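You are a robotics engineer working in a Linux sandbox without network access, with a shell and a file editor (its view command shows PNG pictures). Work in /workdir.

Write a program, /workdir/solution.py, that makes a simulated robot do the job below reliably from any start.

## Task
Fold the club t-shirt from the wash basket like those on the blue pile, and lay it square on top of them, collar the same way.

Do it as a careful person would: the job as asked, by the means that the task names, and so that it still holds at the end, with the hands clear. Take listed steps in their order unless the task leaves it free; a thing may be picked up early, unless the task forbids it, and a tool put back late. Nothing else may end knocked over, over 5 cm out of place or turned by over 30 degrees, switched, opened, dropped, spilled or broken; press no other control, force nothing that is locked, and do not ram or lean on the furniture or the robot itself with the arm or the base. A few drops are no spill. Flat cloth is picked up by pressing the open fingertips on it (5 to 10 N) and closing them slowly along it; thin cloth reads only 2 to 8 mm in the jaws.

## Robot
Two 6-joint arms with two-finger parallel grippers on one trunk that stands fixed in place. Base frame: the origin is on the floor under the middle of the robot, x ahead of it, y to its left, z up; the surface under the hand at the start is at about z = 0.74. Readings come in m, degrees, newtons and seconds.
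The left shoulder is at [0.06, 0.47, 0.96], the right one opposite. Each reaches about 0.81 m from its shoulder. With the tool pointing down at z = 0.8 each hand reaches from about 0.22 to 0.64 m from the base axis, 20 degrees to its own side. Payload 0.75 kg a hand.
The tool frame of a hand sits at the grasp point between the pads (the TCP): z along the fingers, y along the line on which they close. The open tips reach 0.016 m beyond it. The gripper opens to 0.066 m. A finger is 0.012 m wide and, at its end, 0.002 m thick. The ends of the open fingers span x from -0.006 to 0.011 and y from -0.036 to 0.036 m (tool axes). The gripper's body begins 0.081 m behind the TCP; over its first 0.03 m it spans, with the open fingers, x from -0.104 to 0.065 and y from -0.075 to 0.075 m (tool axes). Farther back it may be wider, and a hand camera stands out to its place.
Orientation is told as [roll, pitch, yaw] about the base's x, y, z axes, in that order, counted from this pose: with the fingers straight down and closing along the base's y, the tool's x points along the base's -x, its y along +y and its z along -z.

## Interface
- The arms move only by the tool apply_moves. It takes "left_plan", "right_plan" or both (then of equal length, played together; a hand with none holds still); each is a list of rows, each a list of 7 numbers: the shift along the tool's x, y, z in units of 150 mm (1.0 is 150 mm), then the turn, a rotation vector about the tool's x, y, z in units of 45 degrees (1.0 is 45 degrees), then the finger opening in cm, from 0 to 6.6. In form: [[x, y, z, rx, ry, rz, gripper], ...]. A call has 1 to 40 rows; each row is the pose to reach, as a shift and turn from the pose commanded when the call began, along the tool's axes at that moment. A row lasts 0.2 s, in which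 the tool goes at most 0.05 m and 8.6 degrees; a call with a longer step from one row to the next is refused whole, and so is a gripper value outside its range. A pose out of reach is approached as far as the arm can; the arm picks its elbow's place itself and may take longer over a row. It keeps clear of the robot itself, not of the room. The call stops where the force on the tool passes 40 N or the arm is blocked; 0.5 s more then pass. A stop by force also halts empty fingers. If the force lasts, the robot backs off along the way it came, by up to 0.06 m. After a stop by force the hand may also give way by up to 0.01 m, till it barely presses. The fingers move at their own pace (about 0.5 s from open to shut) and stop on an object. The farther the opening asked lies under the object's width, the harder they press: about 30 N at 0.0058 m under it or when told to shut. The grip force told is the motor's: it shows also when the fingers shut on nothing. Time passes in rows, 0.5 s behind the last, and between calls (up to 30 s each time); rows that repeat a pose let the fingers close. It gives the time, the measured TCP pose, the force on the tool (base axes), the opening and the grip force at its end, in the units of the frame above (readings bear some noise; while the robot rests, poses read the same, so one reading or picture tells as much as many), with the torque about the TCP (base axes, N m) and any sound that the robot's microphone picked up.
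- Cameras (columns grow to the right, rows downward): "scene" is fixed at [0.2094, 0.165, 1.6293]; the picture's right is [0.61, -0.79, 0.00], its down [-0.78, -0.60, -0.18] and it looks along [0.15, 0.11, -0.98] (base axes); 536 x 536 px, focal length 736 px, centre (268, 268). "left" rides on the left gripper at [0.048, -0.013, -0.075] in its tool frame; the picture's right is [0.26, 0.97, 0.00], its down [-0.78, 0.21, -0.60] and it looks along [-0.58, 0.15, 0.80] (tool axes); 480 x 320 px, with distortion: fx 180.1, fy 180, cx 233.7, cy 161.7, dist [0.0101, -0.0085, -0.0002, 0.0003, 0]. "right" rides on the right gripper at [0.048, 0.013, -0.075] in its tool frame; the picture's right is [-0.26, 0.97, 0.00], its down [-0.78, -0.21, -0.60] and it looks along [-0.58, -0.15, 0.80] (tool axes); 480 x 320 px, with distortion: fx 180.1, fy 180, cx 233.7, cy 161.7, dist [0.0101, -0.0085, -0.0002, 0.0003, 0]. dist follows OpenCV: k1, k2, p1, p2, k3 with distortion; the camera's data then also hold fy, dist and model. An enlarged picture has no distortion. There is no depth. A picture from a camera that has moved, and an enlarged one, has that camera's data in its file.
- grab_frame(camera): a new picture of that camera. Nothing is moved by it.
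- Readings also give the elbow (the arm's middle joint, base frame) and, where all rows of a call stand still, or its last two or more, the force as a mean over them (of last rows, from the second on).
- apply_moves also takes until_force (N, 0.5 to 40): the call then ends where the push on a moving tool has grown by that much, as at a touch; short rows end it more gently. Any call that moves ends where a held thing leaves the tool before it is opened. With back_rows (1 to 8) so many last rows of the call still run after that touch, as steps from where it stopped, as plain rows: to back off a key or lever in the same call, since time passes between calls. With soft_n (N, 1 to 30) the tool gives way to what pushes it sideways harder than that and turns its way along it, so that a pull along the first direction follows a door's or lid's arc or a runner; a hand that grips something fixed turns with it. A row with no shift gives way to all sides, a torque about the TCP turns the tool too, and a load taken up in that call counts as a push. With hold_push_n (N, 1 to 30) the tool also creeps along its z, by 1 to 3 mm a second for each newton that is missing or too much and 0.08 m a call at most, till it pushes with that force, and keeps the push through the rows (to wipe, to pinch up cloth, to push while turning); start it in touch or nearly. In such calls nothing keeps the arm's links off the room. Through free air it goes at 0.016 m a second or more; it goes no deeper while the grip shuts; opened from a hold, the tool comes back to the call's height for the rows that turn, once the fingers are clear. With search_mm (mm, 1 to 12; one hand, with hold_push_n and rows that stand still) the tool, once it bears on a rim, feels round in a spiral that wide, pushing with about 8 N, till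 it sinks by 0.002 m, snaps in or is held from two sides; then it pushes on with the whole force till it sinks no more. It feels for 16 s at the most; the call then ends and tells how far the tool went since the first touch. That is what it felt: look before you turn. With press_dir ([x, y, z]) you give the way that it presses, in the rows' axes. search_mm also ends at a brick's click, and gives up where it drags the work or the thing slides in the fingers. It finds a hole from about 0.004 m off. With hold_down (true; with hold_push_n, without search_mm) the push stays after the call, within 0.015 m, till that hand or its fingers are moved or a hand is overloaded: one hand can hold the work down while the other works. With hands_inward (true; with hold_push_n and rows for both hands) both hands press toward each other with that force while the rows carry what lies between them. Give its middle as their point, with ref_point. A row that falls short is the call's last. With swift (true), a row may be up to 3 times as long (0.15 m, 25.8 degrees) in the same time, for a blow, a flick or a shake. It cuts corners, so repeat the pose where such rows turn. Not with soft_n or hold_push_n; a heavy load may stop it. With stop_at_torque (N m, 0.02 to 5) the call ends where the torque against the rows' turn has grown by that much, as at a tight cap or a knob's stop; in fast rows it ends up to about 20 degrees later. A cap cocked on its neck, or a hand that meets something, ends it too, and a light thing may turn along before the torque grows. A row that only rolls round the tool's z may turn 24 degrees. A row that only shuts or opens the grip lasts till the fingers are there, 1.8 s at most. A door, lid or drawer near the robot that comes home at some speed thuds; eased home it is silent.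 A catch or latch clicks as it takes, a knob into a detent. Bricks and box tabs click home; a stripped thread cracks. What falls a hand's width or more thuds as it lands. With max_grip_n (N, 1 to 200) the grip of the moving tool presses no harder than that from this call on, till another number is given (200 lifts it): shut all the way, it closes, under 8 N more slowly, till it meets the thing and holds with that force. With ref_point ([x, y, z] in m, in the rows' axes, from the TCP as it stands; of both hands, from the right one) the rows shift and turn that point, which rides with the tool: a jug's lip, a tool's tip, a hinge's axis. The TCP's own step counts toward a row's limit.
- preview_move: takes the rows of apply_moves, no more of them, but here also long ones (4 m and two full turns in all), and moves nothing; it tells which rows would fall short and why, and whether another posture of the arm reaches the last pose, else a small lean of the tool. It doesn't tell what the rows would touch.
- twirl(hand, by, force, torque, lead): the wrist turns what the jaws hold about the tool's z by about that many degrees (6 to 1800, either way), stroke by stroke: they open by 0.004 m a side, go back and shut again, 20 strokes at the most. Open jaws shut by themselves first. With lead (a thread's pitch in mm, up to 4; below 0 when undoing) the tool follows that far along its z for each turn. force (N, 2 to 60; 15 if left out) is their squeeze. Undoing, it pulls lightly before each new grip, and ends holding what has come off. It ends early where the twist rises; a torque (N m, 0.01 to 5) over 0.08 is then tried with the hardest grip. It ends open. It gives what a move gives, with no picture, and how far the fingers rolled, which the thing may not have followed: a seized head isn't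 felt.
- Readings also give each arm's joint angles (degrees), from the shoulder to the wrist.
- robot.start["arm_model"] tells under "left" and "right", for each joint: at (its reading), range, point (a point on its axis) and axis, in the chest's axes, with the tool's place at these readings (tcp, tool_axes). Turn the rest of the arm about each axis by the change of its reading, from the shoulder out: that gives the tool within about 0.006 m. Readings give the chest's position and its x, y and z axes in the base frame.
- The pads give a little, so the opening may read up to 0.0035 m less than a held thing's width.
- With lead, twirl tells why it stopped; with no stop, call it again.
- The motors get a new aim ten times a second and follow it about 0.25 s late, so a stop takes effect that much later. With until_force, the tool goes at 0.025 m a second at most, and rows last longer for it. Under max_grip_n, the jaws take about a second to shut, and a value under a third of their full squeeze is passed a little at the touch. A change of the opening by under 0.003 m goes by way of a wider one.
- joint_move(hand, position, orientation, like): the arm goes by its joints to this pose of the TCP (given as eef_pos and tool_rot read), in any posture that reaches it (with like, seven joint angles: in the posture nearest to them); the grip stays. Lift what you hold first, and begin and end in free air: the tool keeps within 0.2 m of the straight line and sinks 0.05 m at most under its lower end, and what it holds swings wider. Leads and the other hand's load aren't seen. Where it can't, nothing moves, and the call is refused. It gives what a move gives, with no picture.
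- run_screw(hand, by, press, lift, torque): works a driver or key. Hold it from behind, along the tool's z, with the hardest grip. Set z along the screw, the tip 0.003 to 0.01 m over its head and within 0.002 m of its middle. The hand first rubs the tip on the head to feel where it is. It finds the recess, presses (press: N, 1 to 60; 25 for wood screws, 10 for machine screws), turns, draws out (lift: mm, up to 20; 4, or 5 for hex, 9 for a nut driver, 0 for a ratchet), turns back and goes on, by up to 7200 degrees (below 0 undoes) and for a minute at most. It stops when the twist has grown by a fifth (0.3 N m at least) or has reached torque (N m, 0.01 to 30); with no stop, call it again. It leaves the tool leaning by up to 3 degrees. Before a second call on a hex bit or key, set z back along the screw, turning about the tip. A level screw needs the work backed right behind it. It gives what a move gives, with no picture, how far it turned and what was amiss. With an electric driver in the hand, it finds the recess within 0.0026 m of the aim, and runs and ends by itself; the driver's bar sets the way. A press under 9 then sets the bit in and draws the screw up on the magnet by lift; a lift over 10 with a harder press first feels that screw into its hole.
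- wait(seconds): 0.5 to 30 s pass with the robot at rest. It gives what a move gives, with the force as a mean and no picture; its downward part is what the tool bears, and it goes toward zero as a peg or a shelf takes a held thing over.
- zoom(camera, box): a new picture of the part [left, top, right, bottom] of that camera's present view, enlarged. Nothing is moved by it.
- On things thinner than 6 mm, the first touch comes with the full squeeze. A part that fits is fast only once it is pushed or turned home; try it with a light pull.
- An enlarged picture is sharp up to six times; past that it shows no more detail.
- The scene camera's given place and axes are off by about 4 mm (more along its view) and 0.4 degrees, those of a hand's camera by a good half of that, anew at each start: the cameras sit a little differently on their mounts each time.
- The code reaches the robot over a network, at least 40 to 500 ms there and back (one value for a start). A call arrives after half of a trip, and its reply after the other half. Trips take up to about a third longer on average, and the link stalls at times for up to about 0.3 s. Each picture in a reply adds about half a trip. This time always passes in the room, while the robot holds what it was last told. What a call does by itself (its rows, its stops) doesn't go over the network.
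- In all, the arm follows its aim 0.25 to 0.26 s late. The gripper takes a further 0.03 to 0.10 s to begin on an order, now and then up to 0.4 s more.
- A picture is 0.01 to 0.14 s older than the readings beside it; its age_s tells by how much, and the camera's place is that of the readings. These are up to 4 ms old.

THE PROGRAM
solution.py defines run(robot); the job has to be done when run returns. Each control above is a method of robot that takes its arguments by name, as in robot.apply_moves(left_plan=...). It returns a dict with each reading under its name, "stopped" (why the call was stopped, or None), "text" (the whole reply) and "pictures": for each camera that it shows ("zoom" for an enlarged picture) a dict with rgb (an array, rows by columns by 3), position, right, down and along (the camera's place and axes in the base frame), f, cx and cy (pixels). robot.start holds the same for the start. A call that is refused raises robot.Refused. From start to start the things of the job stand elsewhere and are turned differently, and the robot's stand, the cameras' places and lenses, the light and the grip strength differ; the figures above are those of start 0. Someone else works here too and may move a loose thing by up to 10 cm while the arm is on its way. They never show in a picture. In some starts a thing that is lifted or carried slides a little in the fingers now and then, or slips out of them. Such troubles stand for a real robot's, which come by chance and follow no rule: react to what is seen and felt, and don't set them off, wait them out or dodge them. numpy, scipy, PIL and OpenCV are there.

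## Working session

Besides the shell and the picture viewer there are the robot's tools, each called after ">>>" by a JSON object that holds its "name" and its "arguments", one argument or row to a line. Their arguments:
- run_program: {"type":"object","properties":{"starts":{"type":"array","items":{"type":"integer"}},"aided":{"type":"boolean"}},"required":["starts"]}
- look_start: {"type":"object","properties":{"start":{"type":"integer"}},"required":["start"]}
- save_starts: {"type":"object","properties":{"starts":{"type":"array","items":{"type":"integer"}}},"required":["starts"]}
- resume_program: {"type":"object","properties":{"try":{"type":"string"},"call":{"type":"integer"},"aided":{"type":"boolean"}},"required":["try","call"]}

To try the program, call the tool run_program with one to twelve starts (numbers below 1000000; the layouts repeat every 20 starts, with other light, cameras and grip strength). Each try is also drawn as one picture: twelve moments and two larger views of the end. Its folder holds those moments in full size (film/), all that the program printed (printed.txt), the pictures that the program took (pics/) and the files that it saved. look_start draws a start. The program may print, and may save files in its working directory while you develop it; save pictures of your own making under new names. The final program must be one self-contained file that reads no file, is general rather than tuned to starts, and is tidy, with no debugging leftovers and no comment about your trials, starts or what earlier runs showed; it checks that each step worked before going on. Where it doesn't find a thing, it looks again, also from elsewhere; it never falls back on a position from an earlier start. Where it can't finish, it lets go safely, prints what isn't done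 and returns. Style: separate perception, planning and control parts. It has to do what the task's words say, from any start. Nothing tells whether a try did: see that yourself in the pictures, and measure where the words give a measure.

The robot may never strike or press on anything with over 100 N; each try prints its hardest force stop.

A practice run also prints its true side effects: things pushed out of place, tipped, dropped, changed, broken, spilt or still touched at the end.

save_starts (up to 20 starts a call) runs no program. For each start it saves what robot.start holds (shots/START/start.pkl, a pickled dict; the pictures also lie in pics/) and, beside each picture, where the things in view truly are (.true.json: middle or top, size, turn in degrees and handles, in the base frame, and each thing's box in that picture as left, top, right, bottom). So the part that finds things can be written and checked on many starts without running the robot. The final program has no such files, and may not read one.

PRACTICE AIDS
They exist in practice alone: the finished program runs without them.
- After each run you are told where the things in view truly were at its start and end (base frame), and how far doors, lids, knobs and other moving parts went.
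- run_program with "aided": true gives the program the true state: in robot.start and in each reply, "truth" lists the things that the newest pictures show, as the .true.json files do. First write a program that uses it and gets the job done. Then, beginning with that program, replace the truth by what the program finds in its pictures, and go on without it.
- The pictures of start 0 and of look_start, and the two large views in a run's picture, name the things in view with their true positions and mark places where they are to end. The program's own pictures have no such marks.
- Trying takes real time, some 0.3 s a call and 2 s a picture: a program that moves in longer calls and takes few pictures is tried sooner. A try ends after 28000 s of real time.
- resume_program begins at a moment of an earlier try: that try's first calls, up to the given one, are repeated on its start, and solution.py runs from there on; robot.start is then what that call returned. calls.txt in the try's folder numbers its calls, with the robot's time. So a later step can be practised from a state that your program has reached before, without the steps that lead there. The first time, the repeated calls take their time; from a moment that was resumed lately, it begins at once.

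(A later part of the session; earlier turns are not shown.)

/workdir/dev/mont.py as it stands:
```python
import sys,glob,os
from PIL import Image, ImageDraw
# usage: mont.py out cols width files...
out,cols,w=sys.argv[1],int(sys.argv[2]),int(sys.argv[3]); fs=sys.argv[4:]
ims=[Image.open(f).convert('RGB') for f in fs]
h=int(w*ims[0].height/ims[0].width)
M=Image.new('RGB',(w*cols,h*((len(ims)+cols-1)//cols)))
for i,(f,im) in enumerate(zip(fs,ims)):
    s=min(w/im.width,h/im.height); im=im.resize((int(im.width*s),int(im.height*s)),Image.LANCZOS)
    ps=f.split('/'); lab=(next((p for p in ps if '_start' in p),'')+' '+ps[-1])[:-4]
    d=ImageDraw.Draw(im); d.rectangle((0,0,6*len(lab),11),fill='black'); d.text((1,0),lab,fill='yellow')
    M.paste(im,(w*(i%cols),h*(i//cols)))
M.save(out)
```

```bash
cd /workdir && cat dev/t6.py dev/t8.py dev/sum.py dev/at.py dev/pairs.py dev/build.py dev/sub.py; grep -h register runs/056_start207/log.txt | cut -c1-220 | head -30
```

```text
"""t6.py out run:pic ... registered top view of whole table"""
import sys,json,re
sys.argv,args=sys.argv[:1],sys.argv[1:]
__name__='x'; exec(open('/workdir/dev/t3.py').read())
def log(*a): print(*a)
def pic(f):
    d=json.load(open(f[:-4]+'.json')); d['rgb']=cv2.imread(f)[...,::-1]; return d
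def table_of(f):
    return Table(*map(float,re.search(r'Table\(near=([\d.]+), left=([\d.]+)',open(f.split('/pics')[0]+'/log.txt').read()).groups()))
if args:
  ims=[]
  for f in args[1:]:
    tab=table_of(f); v=View(pic(f),'right',6.6); b=Place(np.array([tab.near+.465,-.62]),0)
    raw={s:edge_points(v,s,getattr(tab,s)-.15,getattr(tab,s)+.15) for s in TABLE_SIDES}
    im0=cv2.resize(cv2.imread(f)[...,::-1],None,fx=1.5,fy=1.5)
    for s,p in raw.items():
        if len(p):
            for q in v.pixels(p): cv2.circle(im0,tuple(int(x) for x in (q+.5)*1.5),0,(255,0,0),-1)
    register(v,tab,b)
    ring=Outline.of_polygon(np.array([(tab.near,tab.left),(tab.near,tab.right),(tab.far,tab.right),(tab.far,tab.left)]),.02).points
    im=draw(v,Patch((0.1,-1.2),(0.9999,0.5999),0.0025),None,[ring],h=0); ims.append(np.vstack([im0,im]))
  cv2.imwrite(args[0],np.hstack(ims)[...,::-1])
import sys
sys.argv,args=sys.argv[:1],sys.argv[1:]
__name__='x'; exec(open('/workdir/dev/t3.py').read())
for d in sorted(sum((glob.glob(f'runs/{r}_*') for r in args),[])):
    L=sorted(glob.glob(d+'/d*_*.pkl'))
    for a,b in zip(L,L[1:]):
        if a.endswith('lie.pkl') and b.endswith('strip.pkl'):
            v,tab,c=load(a); l=read_lie(c); f=c.cover.patch.xy[c.cover.furrows()]; f=f[c.distance(f)<1e-4] if len(f) else f
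            s=Folded(load(b,STRIP)[2],-103)
            t,bo=l.top,l.bottom(-1); dd=t.to_own(bo.to_table([HEM_X,-HEM_Y]))-[HEM_X,-HEM_Y]
            corner=bo.to_table([HEM_X,-HEM_Y]); cd=length(c.edge.points-corner).min()
            print(a[5:-8],f'sc {l.score:.2f} A {c.area:.3f} fur {len(f)*.04:4.1f} he {l.hem(-1):.2f}/{l.hem(1):.2f} fl {l.flank(-1):.2f} sl {l.sleeve(-1):.2f} co {l.collar():.2f} d {(dd*1000).round()} dyaw {bo.yaw-t.yaw:.0f} cd {cd*1000:.0f} => W{s.wide*1000:.0f} b{s.bulge*1000:.0f} d{s.dent*1000:.0f} ey{s.emblem.xy[1]*1000:.0f} ask {s.emblem.yaw:.0f} wr {s.wrinkled*1e4:.1f}')
import sys,re,glob
for d in sorted(glob.glob(f'/workdir/runs/{sys.argv[1]}_*')):
    out=[]; gaps={}
    def flush():
        if gaps and out: out[-1]+='('+' '.join(f'{h}{g}' for h,g in gaps.items())+')'
        gaps.clear()
    for l in open(d+'/log.txt'):
        w=l.split()
        if l.startswith('LIE'): flush(); out.append(f"{w[1]} {w[3].split('=')[0]} A{re.search(r' A 0([.0-9]+)',l)[1]}")
        elif l.startswith('STEP'):
            flush()
            if w[1] not in ('spread','survey','park_basket','return_basket'): out.append(f'{w[1]}@{float(w[3]):.0f}')
            step=w[1]
        elif l.startswith('SETBACK'): flush(); out.append('!!'+l[8:60].strip())
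        elif l.startswith('END'): flush(); out.append(l.strip())
        elif l.startswith('NOTE'): flush(); out.append(l[5:].strip())
        elif l.startswith('FOLDED') and 'pile' not in l: flush(); out.append(re.sub(r'\s+',' ',l.split('TRUE')[0].split('|',2)[2].replace('|',' ').replace('0.','.')).strip())
        m=re.match(r'\s+[\d.]+ ([lr]) .* gap ([\d.]+)',l)
        if m and float(m[2])<15 and out and 'basket' not in step: gaps.setdefault(m[1],m[2])
    flush(); print('==',d.split('start')[1],' | '.join(out))
import sys,pickle,glob
d=glob.glob(f'/workdir/runs/{sys.argv[1]}*')[0]
calls=[(int(l.split()[0]),float(l.split()[1])) for l in open(d+'/calls.txt') if l.split()[0].isdigit()]
print(d,[(n,c,min(calls,key=lambda k:abs(k[1]-c))[0]) for c,n,*_ in pickle.load(open(d+'/states.pkl','rb'))])
import sys,glob,os,subprocess
fs=[]
for d in sorted(sum((glob.glob(f'/workdir/runs/{r}_*') for r in sys.argv[2:]),[])):
    L=sorted(glob.glob(d+'/d*_*.png')); L=[f for f in L if 'close' not in f]
    for a,b in zip(L,L[1:]):
        if a.endswith('lie.png') and b.endswith('strip.png'): fs+=[os.path.relpath(a,'/workdir'),os.path.relpath(b,'/workdir')]
subprocess.run(['python3','dev/mont.py',sys.argv[1],'6','280',*fs])
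"""build.py final | build.py [stop=a,b] [clock=N] [resume=runs/xxx]"""
import sys,glob,os
opt=dict(a.split('=') for a in sys.argv[1:] if '=' in a); final='final' in sys.argv
parts=[open(f).read().rstrip('\n') for f in sorted(glob.glob('/workdir/src/[a-y]_*.py'))]
s='\n\n\n'.join(parts)+'\n'
if final: s=''.join(l for l in s.splitlines(True) if not l.rstrip().endswith('#DBG'))
else:
    s+='\n\n'+open('/workdir/src/z_debug.py').read().replace('@STOP@',repr(opt.get('stop','').split(','))).replace('@CLOCK@',opt.get('clock','600')).replace('@LOOSE@',opt.get('loose','0')).replace('@RESUME@',repr(opt.get('resume') and os.path.abspath(opt['resume'])))
open(opt.get('out','/workdir/solution.py'),'w').write(s); compile(s,'solution.py','exec'); print(len(s.splitlines()),'lines')
import glob
def sub(old,new,n=1):
    hits=[(f,open(f).read()) for f in glob.glob('/workdir/src/*.py')]; hits=[(f,s) for f,s in hits if old in s]
    assert sum(s.count(old) for f,s in hits)==n,(old[:70],[(f,s.count(old)) for f,s in hits])
    for f,s in hits: open(f,'w').write(s.replace(old,new))
def between(a,b,new):
    hits=[(f,open(f).read()) for f in glob.glob('/workdir/src/*.py')]; hits=[(f,s) for f,s in hits if a in s]
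    assert len(hits)==1 and hits[0][1].count(a)==1,(a,len(hits))
    f,s=hits[0]; i=s.index(a); j=s.index(b,i+1) if b else len(s); open(f,'w').write(s[:i]+new+s[j:])
register [ 2.1 -3.5  0.8] {'near': (168, 0.0, 0.0), 'far': (117, -0.0, 0.001)} [-0.004  0.     0.008]
register [ 2.9  4.6 -0.8] {'near': (161, 0.0, 0.0), 'left': (114, -0.0, 0.001)} [-0.001 -0.    -0.   ]
register [ 3.1  4.2 -0.6] {'near': (159, -0.0, 0.001), 'left': (115, -0.0, 0.001)} [-0. -0. -0.]
register [ 3.  -1.   1.4] {'near': (143, 0.0, 0.001), 'far': (106, -0.0, 0.001)} [-0.004  0.     0.009]
register [3.7 2.1 0.2] {'near': (150, 0.0, 0.001), 'left': (129, -0.0, 0.001)} [-0.002 -0.    -0.   ]
register [ 2.8  3.9 -0.6] {'near': (161, 0.0, 0.001), 'left': (112, -0.0, 0.0), 'far': (38, -0.001, 0.001)} [-0.005  0.     0.003]
register [ 3.3 -1.   1.3] {'near': (141, 0.0, 0.001), 'far': (104, -0.0, 0.001)} [-0.004  0.     0.009]
register [3.6 1.9 0.3] {'near': (149, 0.0, 0.001), 'left': (128, 0.0, 0.001)} [-0.002 -0.    -0.   ]
register [ 2.8  3.3 -0.7] {'near': (160, 0.0, 0.001), 'left': (117, -0.0, 0.001), 'far': (61, -0.0, 0.002)} [-0.006 -0.     0.003]
register [ 2.9 -1.1  1.5] {'near': (139, 0.0, 0.0), 'far': (105, -0.0, 0.001)} [-0.004 -0.     0.009]
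register [3.6 1.9 0.8] {'near': (150, -0.0, 0.001), 'left': (128, 0.0, 0.001)} [-0.002 -0.    -0.   ]
register [ 3.3  4.2 -0.8] {'near': (158, 0.0, 0.0), 'left': (115, 0.0, 0.001)} [-0. -0. -0.]
register [ 3.2 -1.   1.4] {'near': (135, 0.0, 0.001), 'far': (103, -0.0, 0.001)} [-0.004  0.     0.009]
register [3.6 1.9 0.3] {'near': (151, 0.0, 0.001), 'left': (128, 0.0, 0.001)} [-0.002 -0.    -0.   ]
register [ 2.9  3.6 -0.5] {'near': (161, 0.0, 0.001), 'left': (114, -0.0, 0.0), 'far': (51, -0.0, 0.002)} [-0.006  0.     0.003]
register [ 3.3 -1.   1.3] {'near': (140, 0.0, 0.0), 'far': (104, -0.0, 0.001)} [-0.004  0.     0.008]
register [3.7 2.1 0.2] {'near': (151, 0.0, 0.001), 'left': (129, -0.0, 0.001)} [-0.002 -0.    -0.   ]
register [ 2.9  3.7 -0.7] {'near': (160, 0.0, 0.001), 'left': (117, -0.0, 0.001), 'far': (55, -0.0, 0.001)} [-0.005  0.     0.003]
register [ 3.1 -1.   1.3] {'near': (134, 0.0, 0.0), 'far': (106, -0.0, 0.001)} [-0.004  0.     0.008]
register [3.6 1.9 0.2] {'near': (150, -0.0, 0.001), 'left': (129, 0.0, 0.001)} [-0.002 -0.    -0.   ]
register [ 3.1  4.2 -0.7] {'near': (159, 0.0, 0.0), 'left': (115, -0.0, 0.001)} [-0.001 -0.    -0.   ]
register [ 2.8 -1.1  1.4] {'near': (142, 0.0, 0.001), 'far': (106, -0.0, 0.001)} [-0.004  0.     0.009]
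register [3.6 1.9 0.2] {'near': (150, -0.0, 0.001), 'left': (130, 0.0, 0.001)} [-0.003 -0.    -0.   ]
register [ 3.   4.4 -0.7] {'near': (160, -0.0, 0.001), 'left': (114, -0.0, 0.001)} [-0.001 -0.    -0.   ]
register [ 3.3 -1.   1.3] {'near': (136, 0.0, 0.0), 'far': (103, -0.0, 0.001)} [-0.004  0.     0.008]
register [3.6 1.9 0.3] {'near': (150, -0.0, 0.001), 'left': (130, -0.0, 0.001)} [-0.002 -0.    -0.   ]
register [ 3.   4.2 -0.7] {'near': (159, 0.0, 0.001), 'left': (114, 0.0, 0.001)} [-0. -0. -0.]
register [ 3.  -1.1  1.3] {'near': (141, 0.0, 0.0), 'far': (106, -0.0, 0.001)} [-0.004  0.     0.009]
register [3.6 1.9 0.3] {'near': (150, -0.0, 0.001), 'left': (130, 0.0, 0.001)} [-0.002 -0.    -0.   ]
```

```bash
cd /workdir && python3 dev/sum.py 056; cat dev/mock2.py | head -150
```

```text
== 202 DRAG -0.28 A.038(r6.7) | ENDS 0.19 A.052(r4.1 l8.1) | SIDE+1 0.88 A.081(r0.0 l3.7) | !!a pinch came up empty(l3.7 r0.0) | SIDE+1 0.90 A.084(r1.9 l5.2) | DRAG 0.39 A.093(r2.2) | ENDS 0.41 A.063(r3.0 l6.7) | SIDE-1 0.86 A.099(r1.9 l3.3) | SIDE+1 1.04 A.122(r3.0 l3.7) | FOLD 1.08 A.132(r3.0 l4.1) | fold_across@285 | L .435 W .174 b .003 d .003 em [0 7] 4 wr .0 | fine(l6.7 r5.2) | fold_across@308 | L .350 W .174 b .005 d .007 em [-4 7] 4 wr .0 | fine(l7.0 r3.3) | fold_across@330 | L .224 W .186 b .008 d .012 em [-7 0] 5 wr .2 | not square 0.8 | stack@367 | rel [-73 386] -0.1 | stack@384 | inspect@395 | L .214 W .165 b .002 d .009 em [5 4] 0 wr .0 | wrong width 0.8 | END 396.9 []
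== 203 DRAG -0.33 A.045(r6.2) | ENDS 0.32 A.056(r3.7 l4.0) | SIDE+1 0.99 A.088(r3.1 l3.4) | FOLD 0.93 A.116(r4.0 l3.7) | fold_across@182 | L .449 W .185 b .007 d .021 em [-12 5] 17 wr 1.2 | askew 2.4 | SIDE+1 0.59 A.081(r3.1 l1.9) | FOLD 0.96 A.104(r3.4 l2.8) | fold_across@237 | L .435 W .180 b .006 d .019 em [-7 -1] 2 wr .0 | fine(l4.0 r7.7) | fold_across@261 | L .362 W .183 b .006 d .018 em [-11 2] 5 wr .0 | fine(l4.0 r4.3) | fold_across@284 | L .227 W .199 b .003 d .006 em [-15 -2] 8 wr .0 | wrong width 1.2, askew 1.1 | stack@326 | rel [ -9 371] -1.2 | stack@343 | inspect@355 | L .229 W .168 b .004 d .008 em [-10 3] -1 wr .2 | fine | END 357.6 []
== 204 !!the shirt is not in sight | DRAG -0.35 A.037 | !!the shirt is not where it was seen | !!the shirt is not in sight | !!the shirt is not in sight | !!the shirt is not in sight | !!the shirt is not in sight | !!the shirt is not in sight | DRAG -0.37 A.037 | !!the shirt is not where it was seen | DRAG -0.35 A.036(r7.8) | ENDS 0.19 A.045(r4.1 l4.6) | ENDS 0.93 A.096(r4.1 l2.0) | SIDE+1 0.62 A.081(r2.9 l3.2) | FOLD 1.01 A.125(r3.8 l3.2) | fold_across@272 | L .432 W .164 b .006 d .008 em [2 8] 7 wr 1.8 | wrong width 0.8, askew 1.0, wrinkled 0.9(l5.2 r4.9) | fold_across@292 | L .362 W .166 b .008 d .013 em [-3 10] 7 wr 1.6 | askew 1.1, wrinkled 0.8(l3.8 r6.7) | fold_across@316 | L .225 W .167 b .016 d .007 em [-1 12] 3 wr .0 | collar off the middle 0.8, sticking out 1.2 | stack@359 | rel [-16 270] -3.6 | stack@377 | inspect@390 | L .216 W .168 b .003 d .010 em [3 3] 1 wr .0 | fine | END 391.9 []
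== 207 !!the shirt is not in sight | !!the shirt is not in sight | !!the shirt is not in sight | !!the shirt is not in sight | !!the shirt is not in sight | !!the shirt is not in sight | !!the shirt is not in sight | !!the shirt is not in sight | !!the shirt is not in sight | END 108.0 the shirt is not folded on the pile
== 208 DRAG -0.31 A.046(r4.2) | ENDS 0.37 A.056(r2.6 l3.8) | SIDE+1 0.64 A.073(r2.9 l6.1) | FOLD 0.91 A.113(r3.5 l3.5) | fold_across@166 | L .436 W .171 b .009 d .009 em [-5 10] 7 wr .2 | askew 1.0(l5.4 r3.8) | fold_across@186 | L .357 W .172 b .013 d .013 em [-8 13] 7 wr .0 | collar off the middle 0.8, askew 0.9, sticking out 1.0(l6.4 r5.4) | fold_across@208 | L .231 W .176 b .005 d .006 em [-7 16] 5 wr .6 | collar off the middle 1.0 | stack@259 | rel [-25 246] 0.5 | stack@276 | inspect@287 | L .218 W .173 b .002 d .011 em [2 1] 1 wr .0 | fine | END 288.9 []
== 210 DRAG -0.22 A.032(r5.2) | SIDE+1 0.59 A.064(r3.3 l8.1) | DRAG 0.33 A.056(r5.9) | DRAG 0.01 A.045(r3.0) | ENDS 0.34 A.061(r3.3 l4.8) | SIDE-1 0.66 A.097(r2.6 l3.0) | DRAG 0.38 A.107(r3.0) | ENDS 0.38 A.056(r3.3 l3.0) | SIDE+1 0.66 A.077(r0.0 l2.2) | !!a pinch came up empty(l2.2 r0.0) | SIDE+1 0.65 A.077(r0.0 l1.9) | !!a pinch came up empty(l1.9 r0.0) | DRAG 0.66 A.077(r0.0) | !!a pinch came up empty(r0.0) | DRAG 0.65 A.077(r0.0) | !!a pinch came up empty(r0.0) | DRAG 0.66 A.077(r3.7) | DRAG -0.13 A.191(r7.0) | DRAG 0.12 A.185(r8.5) | DRAG 0.05 A.181(r4.4) | !!the shirt is out of reach | DRAG 0.03 A.171(r3.7) | END 500.0 the shirt is not folded on the pile
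"""Offline dry run of solution.py with a scripted cloth and a flat renderer: mock2.py layout..."""
import sys, os, pickle, json, runpy, glob, traceback
sys.path.insert(0, '/workdir/dev')
from kin import *
S = runpy.run_path('/workdir/solution.py'); Place = S['Place']; A = np.array
TABS={0:(.23,.39),1:(.18,.34),2:(.23,.09),3:(.18,.14),4:(.18,.19),5:(.18,.24),6:(.23,.14),7:(.23,.09),8:(.18,.34),9:(.18,.24),10:(.23,.29),11:(.18,.14),12:(.23,.09),13:(.23,.14),14:(.18,.19),15:(.23,.09),16:(.18,.34),17:(.18,.34),18:(.23,.09),19:(.23,.29)}
class Mock:
    class Refused(Exception): pass
    def __init__(s, n):
        s.start = pickle.load(open(f'/workdir/shots/{n}/start.pkl', 'rb')); s.near, s.end = TABS[n]
        b = [t for t in json.load(open(f'/workdir/shots/{n}/pics/000_scene.true.json'))['things'] if 'wash' in t['name']][0]
        s.basket = Place(A(b['centre'][:2]), b['yaw'] + 90); s.home = s.basket
        s.c = {h: [A(s.start[h + '_eef_pos']) + [0, 0, .006], TOOL_DOWN.copy(), 6.6] for h in ('left', 'right')}; s.t = 0; s.k = 0; s.onb = {}
        dy = min(s.end - .03, .12) - .06; sh = S['SHIRT_CORNERS']; fo = S['folded_outline']
        s.pile = Place(A([s.near + .203 + .1, s.end - .98]), 1); s.bad = int(os.environ.get('BAD', 0))
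        s.states = [None, (A([(0.4,-.05),(.28,-.1),(.33,-.25),(.39,-.33),(.55,-.27)]), Place(A([0,dy]),0), 0), (A([(.35,.02),(.33,-.2),(.4,-.46),(.52,-.43),(.46,-.2)]), Place(A([0,dy]),0), 0),
            (A([p for p in sh if p[0] > -.2 or p[1] > 0]), Place(A([.583, -.307+dy]), -21), 1), (sh, Place(A([.56, -.396+dy]), -69), 1),
            (fo(.435, .18).points, Place(A([.348, -.41]), -100), 1), (fo(.35, .18).points, Place(A([.37, -.3]), -99), 1), (fo(.235, .185).points, Place(A([.424, -.13]), -95), 1), (fo(.232, .185).points, s.pile.shifted(0, .04 * s.bad), 1)]
    def reply(s):
        r = dict(s.start); r['clock'] = s.t; r['text'] = ''
        for h, (p, R, g) in s.c.items():
            r[h + '_eef_pos'] = p; r[h + '_tool_rot'] = to_rpy(R); r[h + '_finger_gap'] = max(g / 100, 0.007); r[h + '_ft_force'] = [0, 0, max(0, 2200 * (.759 + .012 * (s.k == 7) + .054 * (s.k == 8) - p[2]))]
        return r
    def apply_moves(s, left_plan=None, right_plan=None, swift=False, **kw):
        adv = False
        for h, pl in (('left', left_plan), ('right', right_plan)):
            if pl is None: continue
            assert len(pl) <= 40
            p0, R0, g = s.c[h]; a = A([[0] * 7] + pl); k = 3 if swift else 1
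            assert np.linalg.norm(np.diff(a[:, :3], axis=0), axis=1).max() * .15 <= .05 * k, 'step'
            rs = Rot.from_rotvec(a[:, 3:6] * 45, degrees=True)
            assert np.degrees((rs[:-1].inv() * rs[1:]).magnitude()).max() <= 8.6 * k, 'turn'
            for i in range(1, len(a)):
                p, R, g = s.c[h]; q, Q, o = p0 + R0 @ a[i, :3] * .15, R0 @ rs[i].as_matrix(), a[i, 6]; assert 0 <= o <= 6.6
                assert margin(ik(h, q, Q)) > 0, ('reach', h, q)
                d = np.degrees(np.arctan2(Q[1, 1], Q[0, 1]) - np.arctan2(R[1, 1], R[0, 1]))
                carry = lambda P: Place(Place(q[:2], d).to_table(P.xy - p[:2]), S['wrap'](P.yaw + d))
                if g > 0 and o == 0: s.onb[h] = p[2] > .77 and np.linalg.norm(s.basket.to_table([-.115, 0]) - q[:2]) < .03
                if g == 0 and s.onb.get(h): s.basket = carry(s.basket)
                if g == 0 and o > 0 and not s.onb.get(h): adv = True
                if g == o == 6.6 and p[2] < .78:
                    own = s.states[7][1].to_own(p[:2])
                    if s.k == 7 and -.23 < own[0] < 0 and abs(own[1]) < .09: s.states[7] = (s.states[7][0], carry(s.states[7][1]), 1)
                s.c[h] = [q, Q, o]
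            n = len(pl)
        s.k += adv
        if s.k == 9: s.k = 1; s.states[1] = (.1 * A([S['heading'](a) for a in range(0, 360, 60)]), Place(A([.36, max(s.end - .73, -.5)]), 0), 0); s.states[7] = (s.states[7][0], Place(A([.424, -.13]), -95), 1); s.states[8] = (s.states[8][0], s.pile, 1)
        s.t += .2 * n + .7
        return s.reply()
    def render(s, c, W, H):
        u, v = np.meshgrid(np.arange(W) + .5, np.arange(H) + .5)
        d = (u - c['cx'])[..., None] / c['f'] * c['right'] + (v - c['cy'])[..., None] / c['f'] * c['down'] + c['along']
        im = np.zeros((H, W, 3), np.uint8); im[:] = 50
        def paint(poly, h, col, w=0):
            xy = c['position'][:2] + d[..., :2] * ((.74 + h - c['position'][2]) / np.minimum(d[..., 2:], -1e-3))
            m = np.zeros((2200, 1200), np.uint8); P = np.int32((A(poly) + [0, 1.4]) * 1000)
            cv2.polylines(m, [P], True, 255, w) if w else cv2.fillPoly(m, [P], 255)
            im[cv2.remap(m, np.float32(((xy + [0, 1.4]) * 1000).clip(-9e3, 9e3)), None, 0) > 0] = col
        paint([(s.near, s.end), (s.near + .6, s.end), (s.near + .6, s.end - 1.2), (s.near, s.end - 1.2)], 0, (205, 195, 165))
        paint(s.basket.to_table(S['basket_rim']()), .06, (160, 150, 130)); paint(s.basket.to_table(S['basket_rim']()), .06, (235, 225, 200), 9)
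        circ = A([S['heading'](a) for a in range(0, 360, 20)])
        def shirt(poly, P, logo, h):
            paint(P.to_table(poly), 0.003, (60, 90, 125)); paint(P.to_table(poly), h, (60, 90, 125))
            if logo: paint(P.to_table(S['EMBLEM'] + .036 * circ), h, (220, 210, 180)); paint(P.to_table(S['EMBLEM'] + [.014, .05] * circ), h, (200, 50, 45))
        shirt(S['folded_outline'](.229, .189).points, s.pile, 1, .04)
        shirt(*(s.states[s.k] or (.08 * circ, s.basket, 0)), (.06, .02, .02, .005, .005, .012, .012, .02, .06)[s.k])
        return dict(c, rgb=cv2.GaussianBlur(im, (0, 0), .8))
    def cam(s, camera):
        if camera == 'scene': return {k: v for k, v in s.start['pictures']['scene'].items()}, 536, 536
        p, R, g = s.c[camera]; y = 1 if camera == 'right' else -1
        return dict(position=p + R @ [.048, .013 * y, -.075], right=R @ [-.256 * y, .967, 0], down=R @ [-.776, -.206 * y, -.596], along=R @ [-.576, -.153 * y, .803], f=180, cx=233.7, cy=161.7), 480, 320
    def grab_frame(s, camera): return dict(s.reply(), pictures={camera: s.render(*s.cam(camera))})
    def zoom(s, camera, box):
        c, W, H = s.cam(camera); assert 0 <= box[0] < box[2] <= W and 0 <= box[1] < box[3] <= H; k = W / (box[2] - box[0])
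        return dict(s.reply(), pictures={'zoom': s.render(dict(c, f=c['f'] * k, cx=(c['cx'] - box[0]) * k, cy=(c['cy'] - box[1]) * k), W, H)})
    def wait(s, **k): return s.reply()
for n in sys.argv[1:]:
    d = f'/tmp/mock{n}'; os.makedirs(d, exist_ok=True); os.chdir(d); [os.remove(f) for f in glob.glob('*')]
    m = Mock(int(n))
    try: runpy.run_path('/workdir/solution.py')['run'](m); print(n, 'state', m.k, 'time', round(m.t), 'basket', (m.basket.xy - m.home.xy).round(3))
    except Exception: print(n, traceback.format_exc()[-900:])
```

```bash
cd /workdir && python3 -W ignore dev/t8.py 049 054 056 2>&1 | tail -30; python3 dev/at.py 056_start210; ls runs/056_start210/pics | tail -30
```

```text
049_start163/d011 sc 0.96 A 0.118 fur 12.9 he 0.94/0.29 fl 0.92 sl 0.94 co 0.83 d [ 4. 13.] dyaw -2 cd 15 => W162 b7 d9 ey7 ask 3 wr 0.0
049_start164/d011 sc 1.05 A 0.118 fur  7.6 he 0.97/0.93 fl 0.96 sl 0.93 co 0.83 d [-3. 26.] dyaw -4 cd 9 => W161 b9 d15 ey14 ask 1 wr 0.0
049_start166/d011 sc 0.99 A 0.121 fur 16.3 he 0.93/0.60 fl 0.93 sl 0.91 co 0.81 d [-7. 35.] dyaw -7 cd 11 => W178 b11 d16 ey-7 ask 6 wr 0.0
049_start168/d028 sc 1.09 A 0.128 fur  2.7 he 0.99/0.96 fl 0.97 sl 0.96 co 0.95 d [-2. 10.] dyaw -2 cd 4 => W160 b7 d5 ey9 ask 1 wr 0.1
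049_start170/d020 sc 0.99 A 0.123 fur  3.7 he 0.84/0.87 fl 0.83 sl 0.90 co 0.74 d [ 1. 34.] dyaw -6 cd 9 => W168 b10 d20 ey6 ask 2 wr 0.4
054_start181/d012 sc 1.05 A 0.123 fur 23.7 he 0.96/0.74 fl 0.98 sl 0.92 co 0.95 d [-8. 20.] dyaw -3 cd 7 => W181 b5 d10 ey2 ask 1 wr 0.0
054_start182/d011 sc 0.95 A 0.118 fur  9.8 he 0.91/0.57 fl 0.84 sl 0.85 co 0.71 d [-7. 48.] dyaw -7 cd 12 => W201 b11 d8 ey-15 ask 5 wr 0.0
054_start185/d017 sc 1.05 A 0.129 fur  7.1 he 0.96/0.88 fl 0.99 sl 0.95 co 0.92 d [-3. 13.] dyaw 0 cd 8 => W195 b12 d7 ey7 ask 4 wr 0.5
054_start186/d017 sc 1.07 A 0.130 fur 10.6 he 0.99/0.96 fl 0.99 sl 0.93 co 0.93 d [-2. -1.] dyaw 0 cd 7 => W181 b7 d11 ey4 ask 3 wr 0.0
056_start202/d025 sc 1.08 A 0.132 fur  4.9 he 0.96/0.97 fl 0.97 sl 0.96 co 0.96 d [-4.  1.] dyaw 1 cd 4 => W174 b3 d3 ey7 ask 4 wr 0.0
056_start203/d011 sc 0.93 A 0.116 fur 27.1 he 0.76/0.75 fl 0.59 sl 0.87 co 0.83 d [-0. 39.] dyaw -4 cd 24 => W185 b7 d21 ey5 ask 17 wr 1.2
056_start203/d018 sc 0.96 A 0.104 fur  8.9 he 0.76/0.79 fl 0.82 sl 0.82 co 0.94 d [19. -7.] dyaw 9 cd 12 => W180 b6 d19 ey-1 ask 2 wr 0.0
056_start204/d018 sc 1.01 A 0.125 fur 32.3 he 0.93/0.72 fl 0.88 sl 0.89 co 0.86 d [-5. 19.] dyaw -5 cd 11 => W164 b7 d8 ey8 ask 7 wr 1.8
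056_start208/d012 sc 0.91 A 0.113 fur 29.1 he 0.88/0.46 fl 0.93 sl 0.88 co 0.82 d [-8. 41.] dyaw -10 cd 11 => W171 b9 d9 ey10 ask 7 wr 0.2
/workdir/runs/056_start210 [('survey', 0, 1), ('park_basket', 4.2, 3), ('park_basket', 14.1, 11), ('park_basket', 30.6, 18), ('spread', 34.4, 19), ('spread', 52.1, 30), ('spread', 74.2, 43), ('spread', 106.1, 58), ('spread', 134.5, 72), ('spread', 161.9, 86), ('spread', 182.7, 99), ('spread', 206.9, 112), ('spread', 230.5, 125), ('spread', 253.3, 140), ('spread', 275.3, 158), ('spread', 297.7, 176), ('spread', 314.1, 189), ('spread', 329.4, 202), ('spread', 353.1, 215), ('spread', 389.5, 239), ('spread', 425.2, 262), ('spread', 454.2, 286), ('spread', 463.5, 298), ('spread', 500.0, 325)]
334_zoom.json
334_zoom.png
336_right.json
336_right.png
337_zoom.json
337_zoom.png
339_right.json
339_right.png
340_zoom.json
340_zoom.png
342_right.json
342_right.png
343_zoom.json
343_zoom.png
344_right.json
344_right.png
345_zoom.json
345_zoom.png
347_right.json
347_right.png
348_zoom.json
348_zoom.png
350_right.json
350_right.png
353_right.json
353_right.png
354_zoom.json
354_zoom.png
357_right.json
357_right.png
```

```bash
cd /workdir && ls runs/056_start210/pics | grep png | awk -F_ '$1>205 && $1<270' | tr '\n' ' '; sed -n '/STEP spread at 329/,/STEP spread at 389/p' runs/056_start210/log.txt | cut -c1-200
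```

```text
210_right.png 211_zoom.png 214_right.png 224_right.png 225_zoom.png 228_right.png 238_right.png 239_zoom.png 242_right.png 252_right.png 253_zoom.png 254_right.png 255_zoom.png 258_right.png 259_zoom.png 261_right.png 263_right.png 264_zoom.png 267_right.png STEP spread at 329.4
  331.7 r [ 0.109 -0.275  1.459] e[3 1 3] F[ 0  0 -2] tilt 61 gap 65.9 q[ 68 -15  24   8 111 140] t1
register [0.9 1.7 2.2] {'near': (215, 0.0, 0.0), 'left': (99, -0.0, 0.0), 'far': (54, -0.0, 0.001)} [-0.006 -0.     0.003]
LIE DRAG sc 0.66=0.76-0.13 sp 0.00 yaw -101 up 1 A 0.077|co 0.8 sh 0.1/0.3 sl 0.1/0.1|fl 0.2/0.9 he 0.9/0.9 TRUE [[0.321, 0.074, 0.747], [0.491, 0.053, 0.742], [0.562, -0.225, 0.741], [0.525, -0.136, 
  335.6 r [0.296 0.077 0.868] e[-1  0 -2] F[2 0 2] tilt 8 gap 35.9 q[ 64  57  34   7  86 -66] t2
  336.6 r [0.296 0.077 0.798] e[-2 -2 -2] F[0 0 1] tilt 8 gap 35.9 q[ 64  60  42   7  75 -67] t1
shift right [-0.     0.002] 0.02
  337.8 r [0.298 0.081 0.775] e[-4 -5 -5] F[-1 -2  0] tilt 8 gap 35.9 q[ 64  64  40   7  74 -67] t2
  338.9 r [0.3   0.083 0.758] e[-4 -4 -3] F[-2 -5  4] tilt 8 gap 36.3 q[ 64  66  37   7  74 -67] t4
  340.5 r [0.3   0.083 0.758] e[-4 -2 -2] F[-2 -4  5] tilt 8 gap 3.7 q[ 64  67  36   7  75 -67] t8
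  342.1 r [0.3   0.083 0.99 ] e[  3  -1 -20] F[-1 -1  0] tilt 14 gap 3.3 q[ 64  53  23   5  94 -64] t10
  346.4 r [ 0.432 -0.472  1.32 ] e[10  1 -5] F[2 0 0] tilt 30 gap 3.3 q[  0  12  22   0 117   0] t19
  351.1 r [0.352 0.11  0.77 ] e[  1 -10  -9] F[-2 -6  2] tilt 17 gap 3.3 q[ 63  66  39   0  60 -35] t24
  353.1 r [0.352 0.11  0.89 ] e[  1  -9 -28] F[-1 -1 -1] tilt 18 gap 59.9 q[ 63  61  28   0  76 -35] t11
STEP spread at 353.1
  355.8 r [ 0.109 -0.275  1.459] e[ 5  5 -1] F[ 0 -1 -1] tilt 61 gap 65.9 q[ 71 -17  29   4 108 140] t10
register [0.9 2.  1.9] {'near': (104, -0.0, 0.004), 'left': (59, -0.0, 0.002), 'far': (54, -0.001, 0.001)} [-0.007  0.     0.004]
register [0.9 2.  2. ] {'near': (110, 0.0, 0.002), 'left': (63, -0.0, 0.002), 'far': (54, -0.0, 0.002)} [-0.006 -0.     0.004]
  358.7 r [ 0.309 -0.4    1.466] e[-1  2  1] F[0 0 1] tilt 65 gap 65.9 q[ 16 -12  29   0  99 163] t6
register [ 3.1 -0.2  2.4] {'near': (148, 0.0, 0.001), 'left': (44, -0.0, 0.002), 'far': (154, -0.0, 0.001)} [-0.003 -0.003  0.003]
  360.6 r [ 0.304 -0.556  1.466] e[ 3  4 -1] F[1 0 0] tilt 65 gap 65.9 q[-18 -13  30   0  99 163] t4
  362.4 r [ 0.216 -0.263  1.466] e[6 2 1] F[ 0 -1 -3] tilt 65 gap 65.9 q[ 51 -11  26   2 100 162] t5
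register [2.1 1.9 2.4] {'near': (61, -0.001, 0.002), 'left': (128, -0.0, 0.001)} [-0.002  0.    -0.   ]
LIE DRAG sc -0.13=0.33-0.10 sp 0.38 yaw -148 up 0 A 0.191|co 0.0 sh 0.0/0.0 sl 0.0/0.5|fl 0.0/0.9 he 0.0/0.0 TRUE [[0.273, -0.254, 1.393], [0.263, -0.238, 1.251], [0.195, -0.296, 1.038], [0.157, -0.26
  367.1 r [ 0.25  -0.326  0.868] e[-1  2  1] F[0 1 1] tilt 12 gap 35.9 q[ 28  -9 141  16  49 -99] t16
  368.1 r [ 0.25  -0.326  0.798] e[-2  2  3] F[1 1 0] tilt 12 gap 35.9 q[  28    4  145   22   32 -108] t4
shift right [0.03  0.016] 0.081
  369.5 r [ 0.283 -0.312  0.77 ] e[-6 -1  1] F[-1  0  2] tilt 12 gap 35.9 q[  27   15  139   25   29 -111] t5
  370.5 r [ 0.287 -0.309  0.751] e[-5  1  8] F[-5 -5 29] tilt 12 gap 37.0 q[  27   18  138   28   27 -114] t4
  371.4 r [ 0.287 -0.309  0.759] e[-5  0  0] F[-2  2  7] tilt 12 gap 35.9 q[  27   18  138   27   28 -113] t4
  377.0 r [ 0.287 -0.309  0.759] e[-5  0  1] F[-1  0  5] tilt 12 gap 7.0 q[  27   18  138   26   28 -113] t31
  378.6 r [ 0.287 -0.309  0.99 ] e[-4  1 -5] F[ 0  1 -1] tilt 12 gap 3.3 q[ 27 -13 120  12  75 -93] t8
  382.4 r [ 0.432 -0.472  1.32 ] e[ 5  4 -1] F[-2  1 -4] tilt 30 gap 3.3 q[  0  12  20   0 119  -1] t16
  387.2 r [0.352 0.11  0.77 ] e[ 2 -8 -4] F[-1 -4  4] tilt 17 gap 3.3 q[ 63  66  38   0  61 -34] t26
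  389.5 r [0.352 0.11  0.89 ] e[ -1  -7 -27] F[ 1  0 -2] tilt 18 gap 59.9 q[ 63  62  27   0  77 -35] t12
STEP spread at 389.5
```

```bash
cd /workdir && ls runs/056_start210/pics | grep png | awk -F_ '$1>266 && $1<300' | tr '\n' ' '; P=runs/056_start210/pics; python3 dev/mont.py /tmp/m.png 3 480 $P/238_right.png $P/242_right.png $P/252_right.png $P/254_right.png $P/258_right.png $P/267_right.png
```

```text
267_right.png 278_right.png 279_zoom.png 280_right.png 281_zoom.png 283_right.png 284_zoom.png 286_right.png 289_right.png 290_zoom.png 293_right.png 
```

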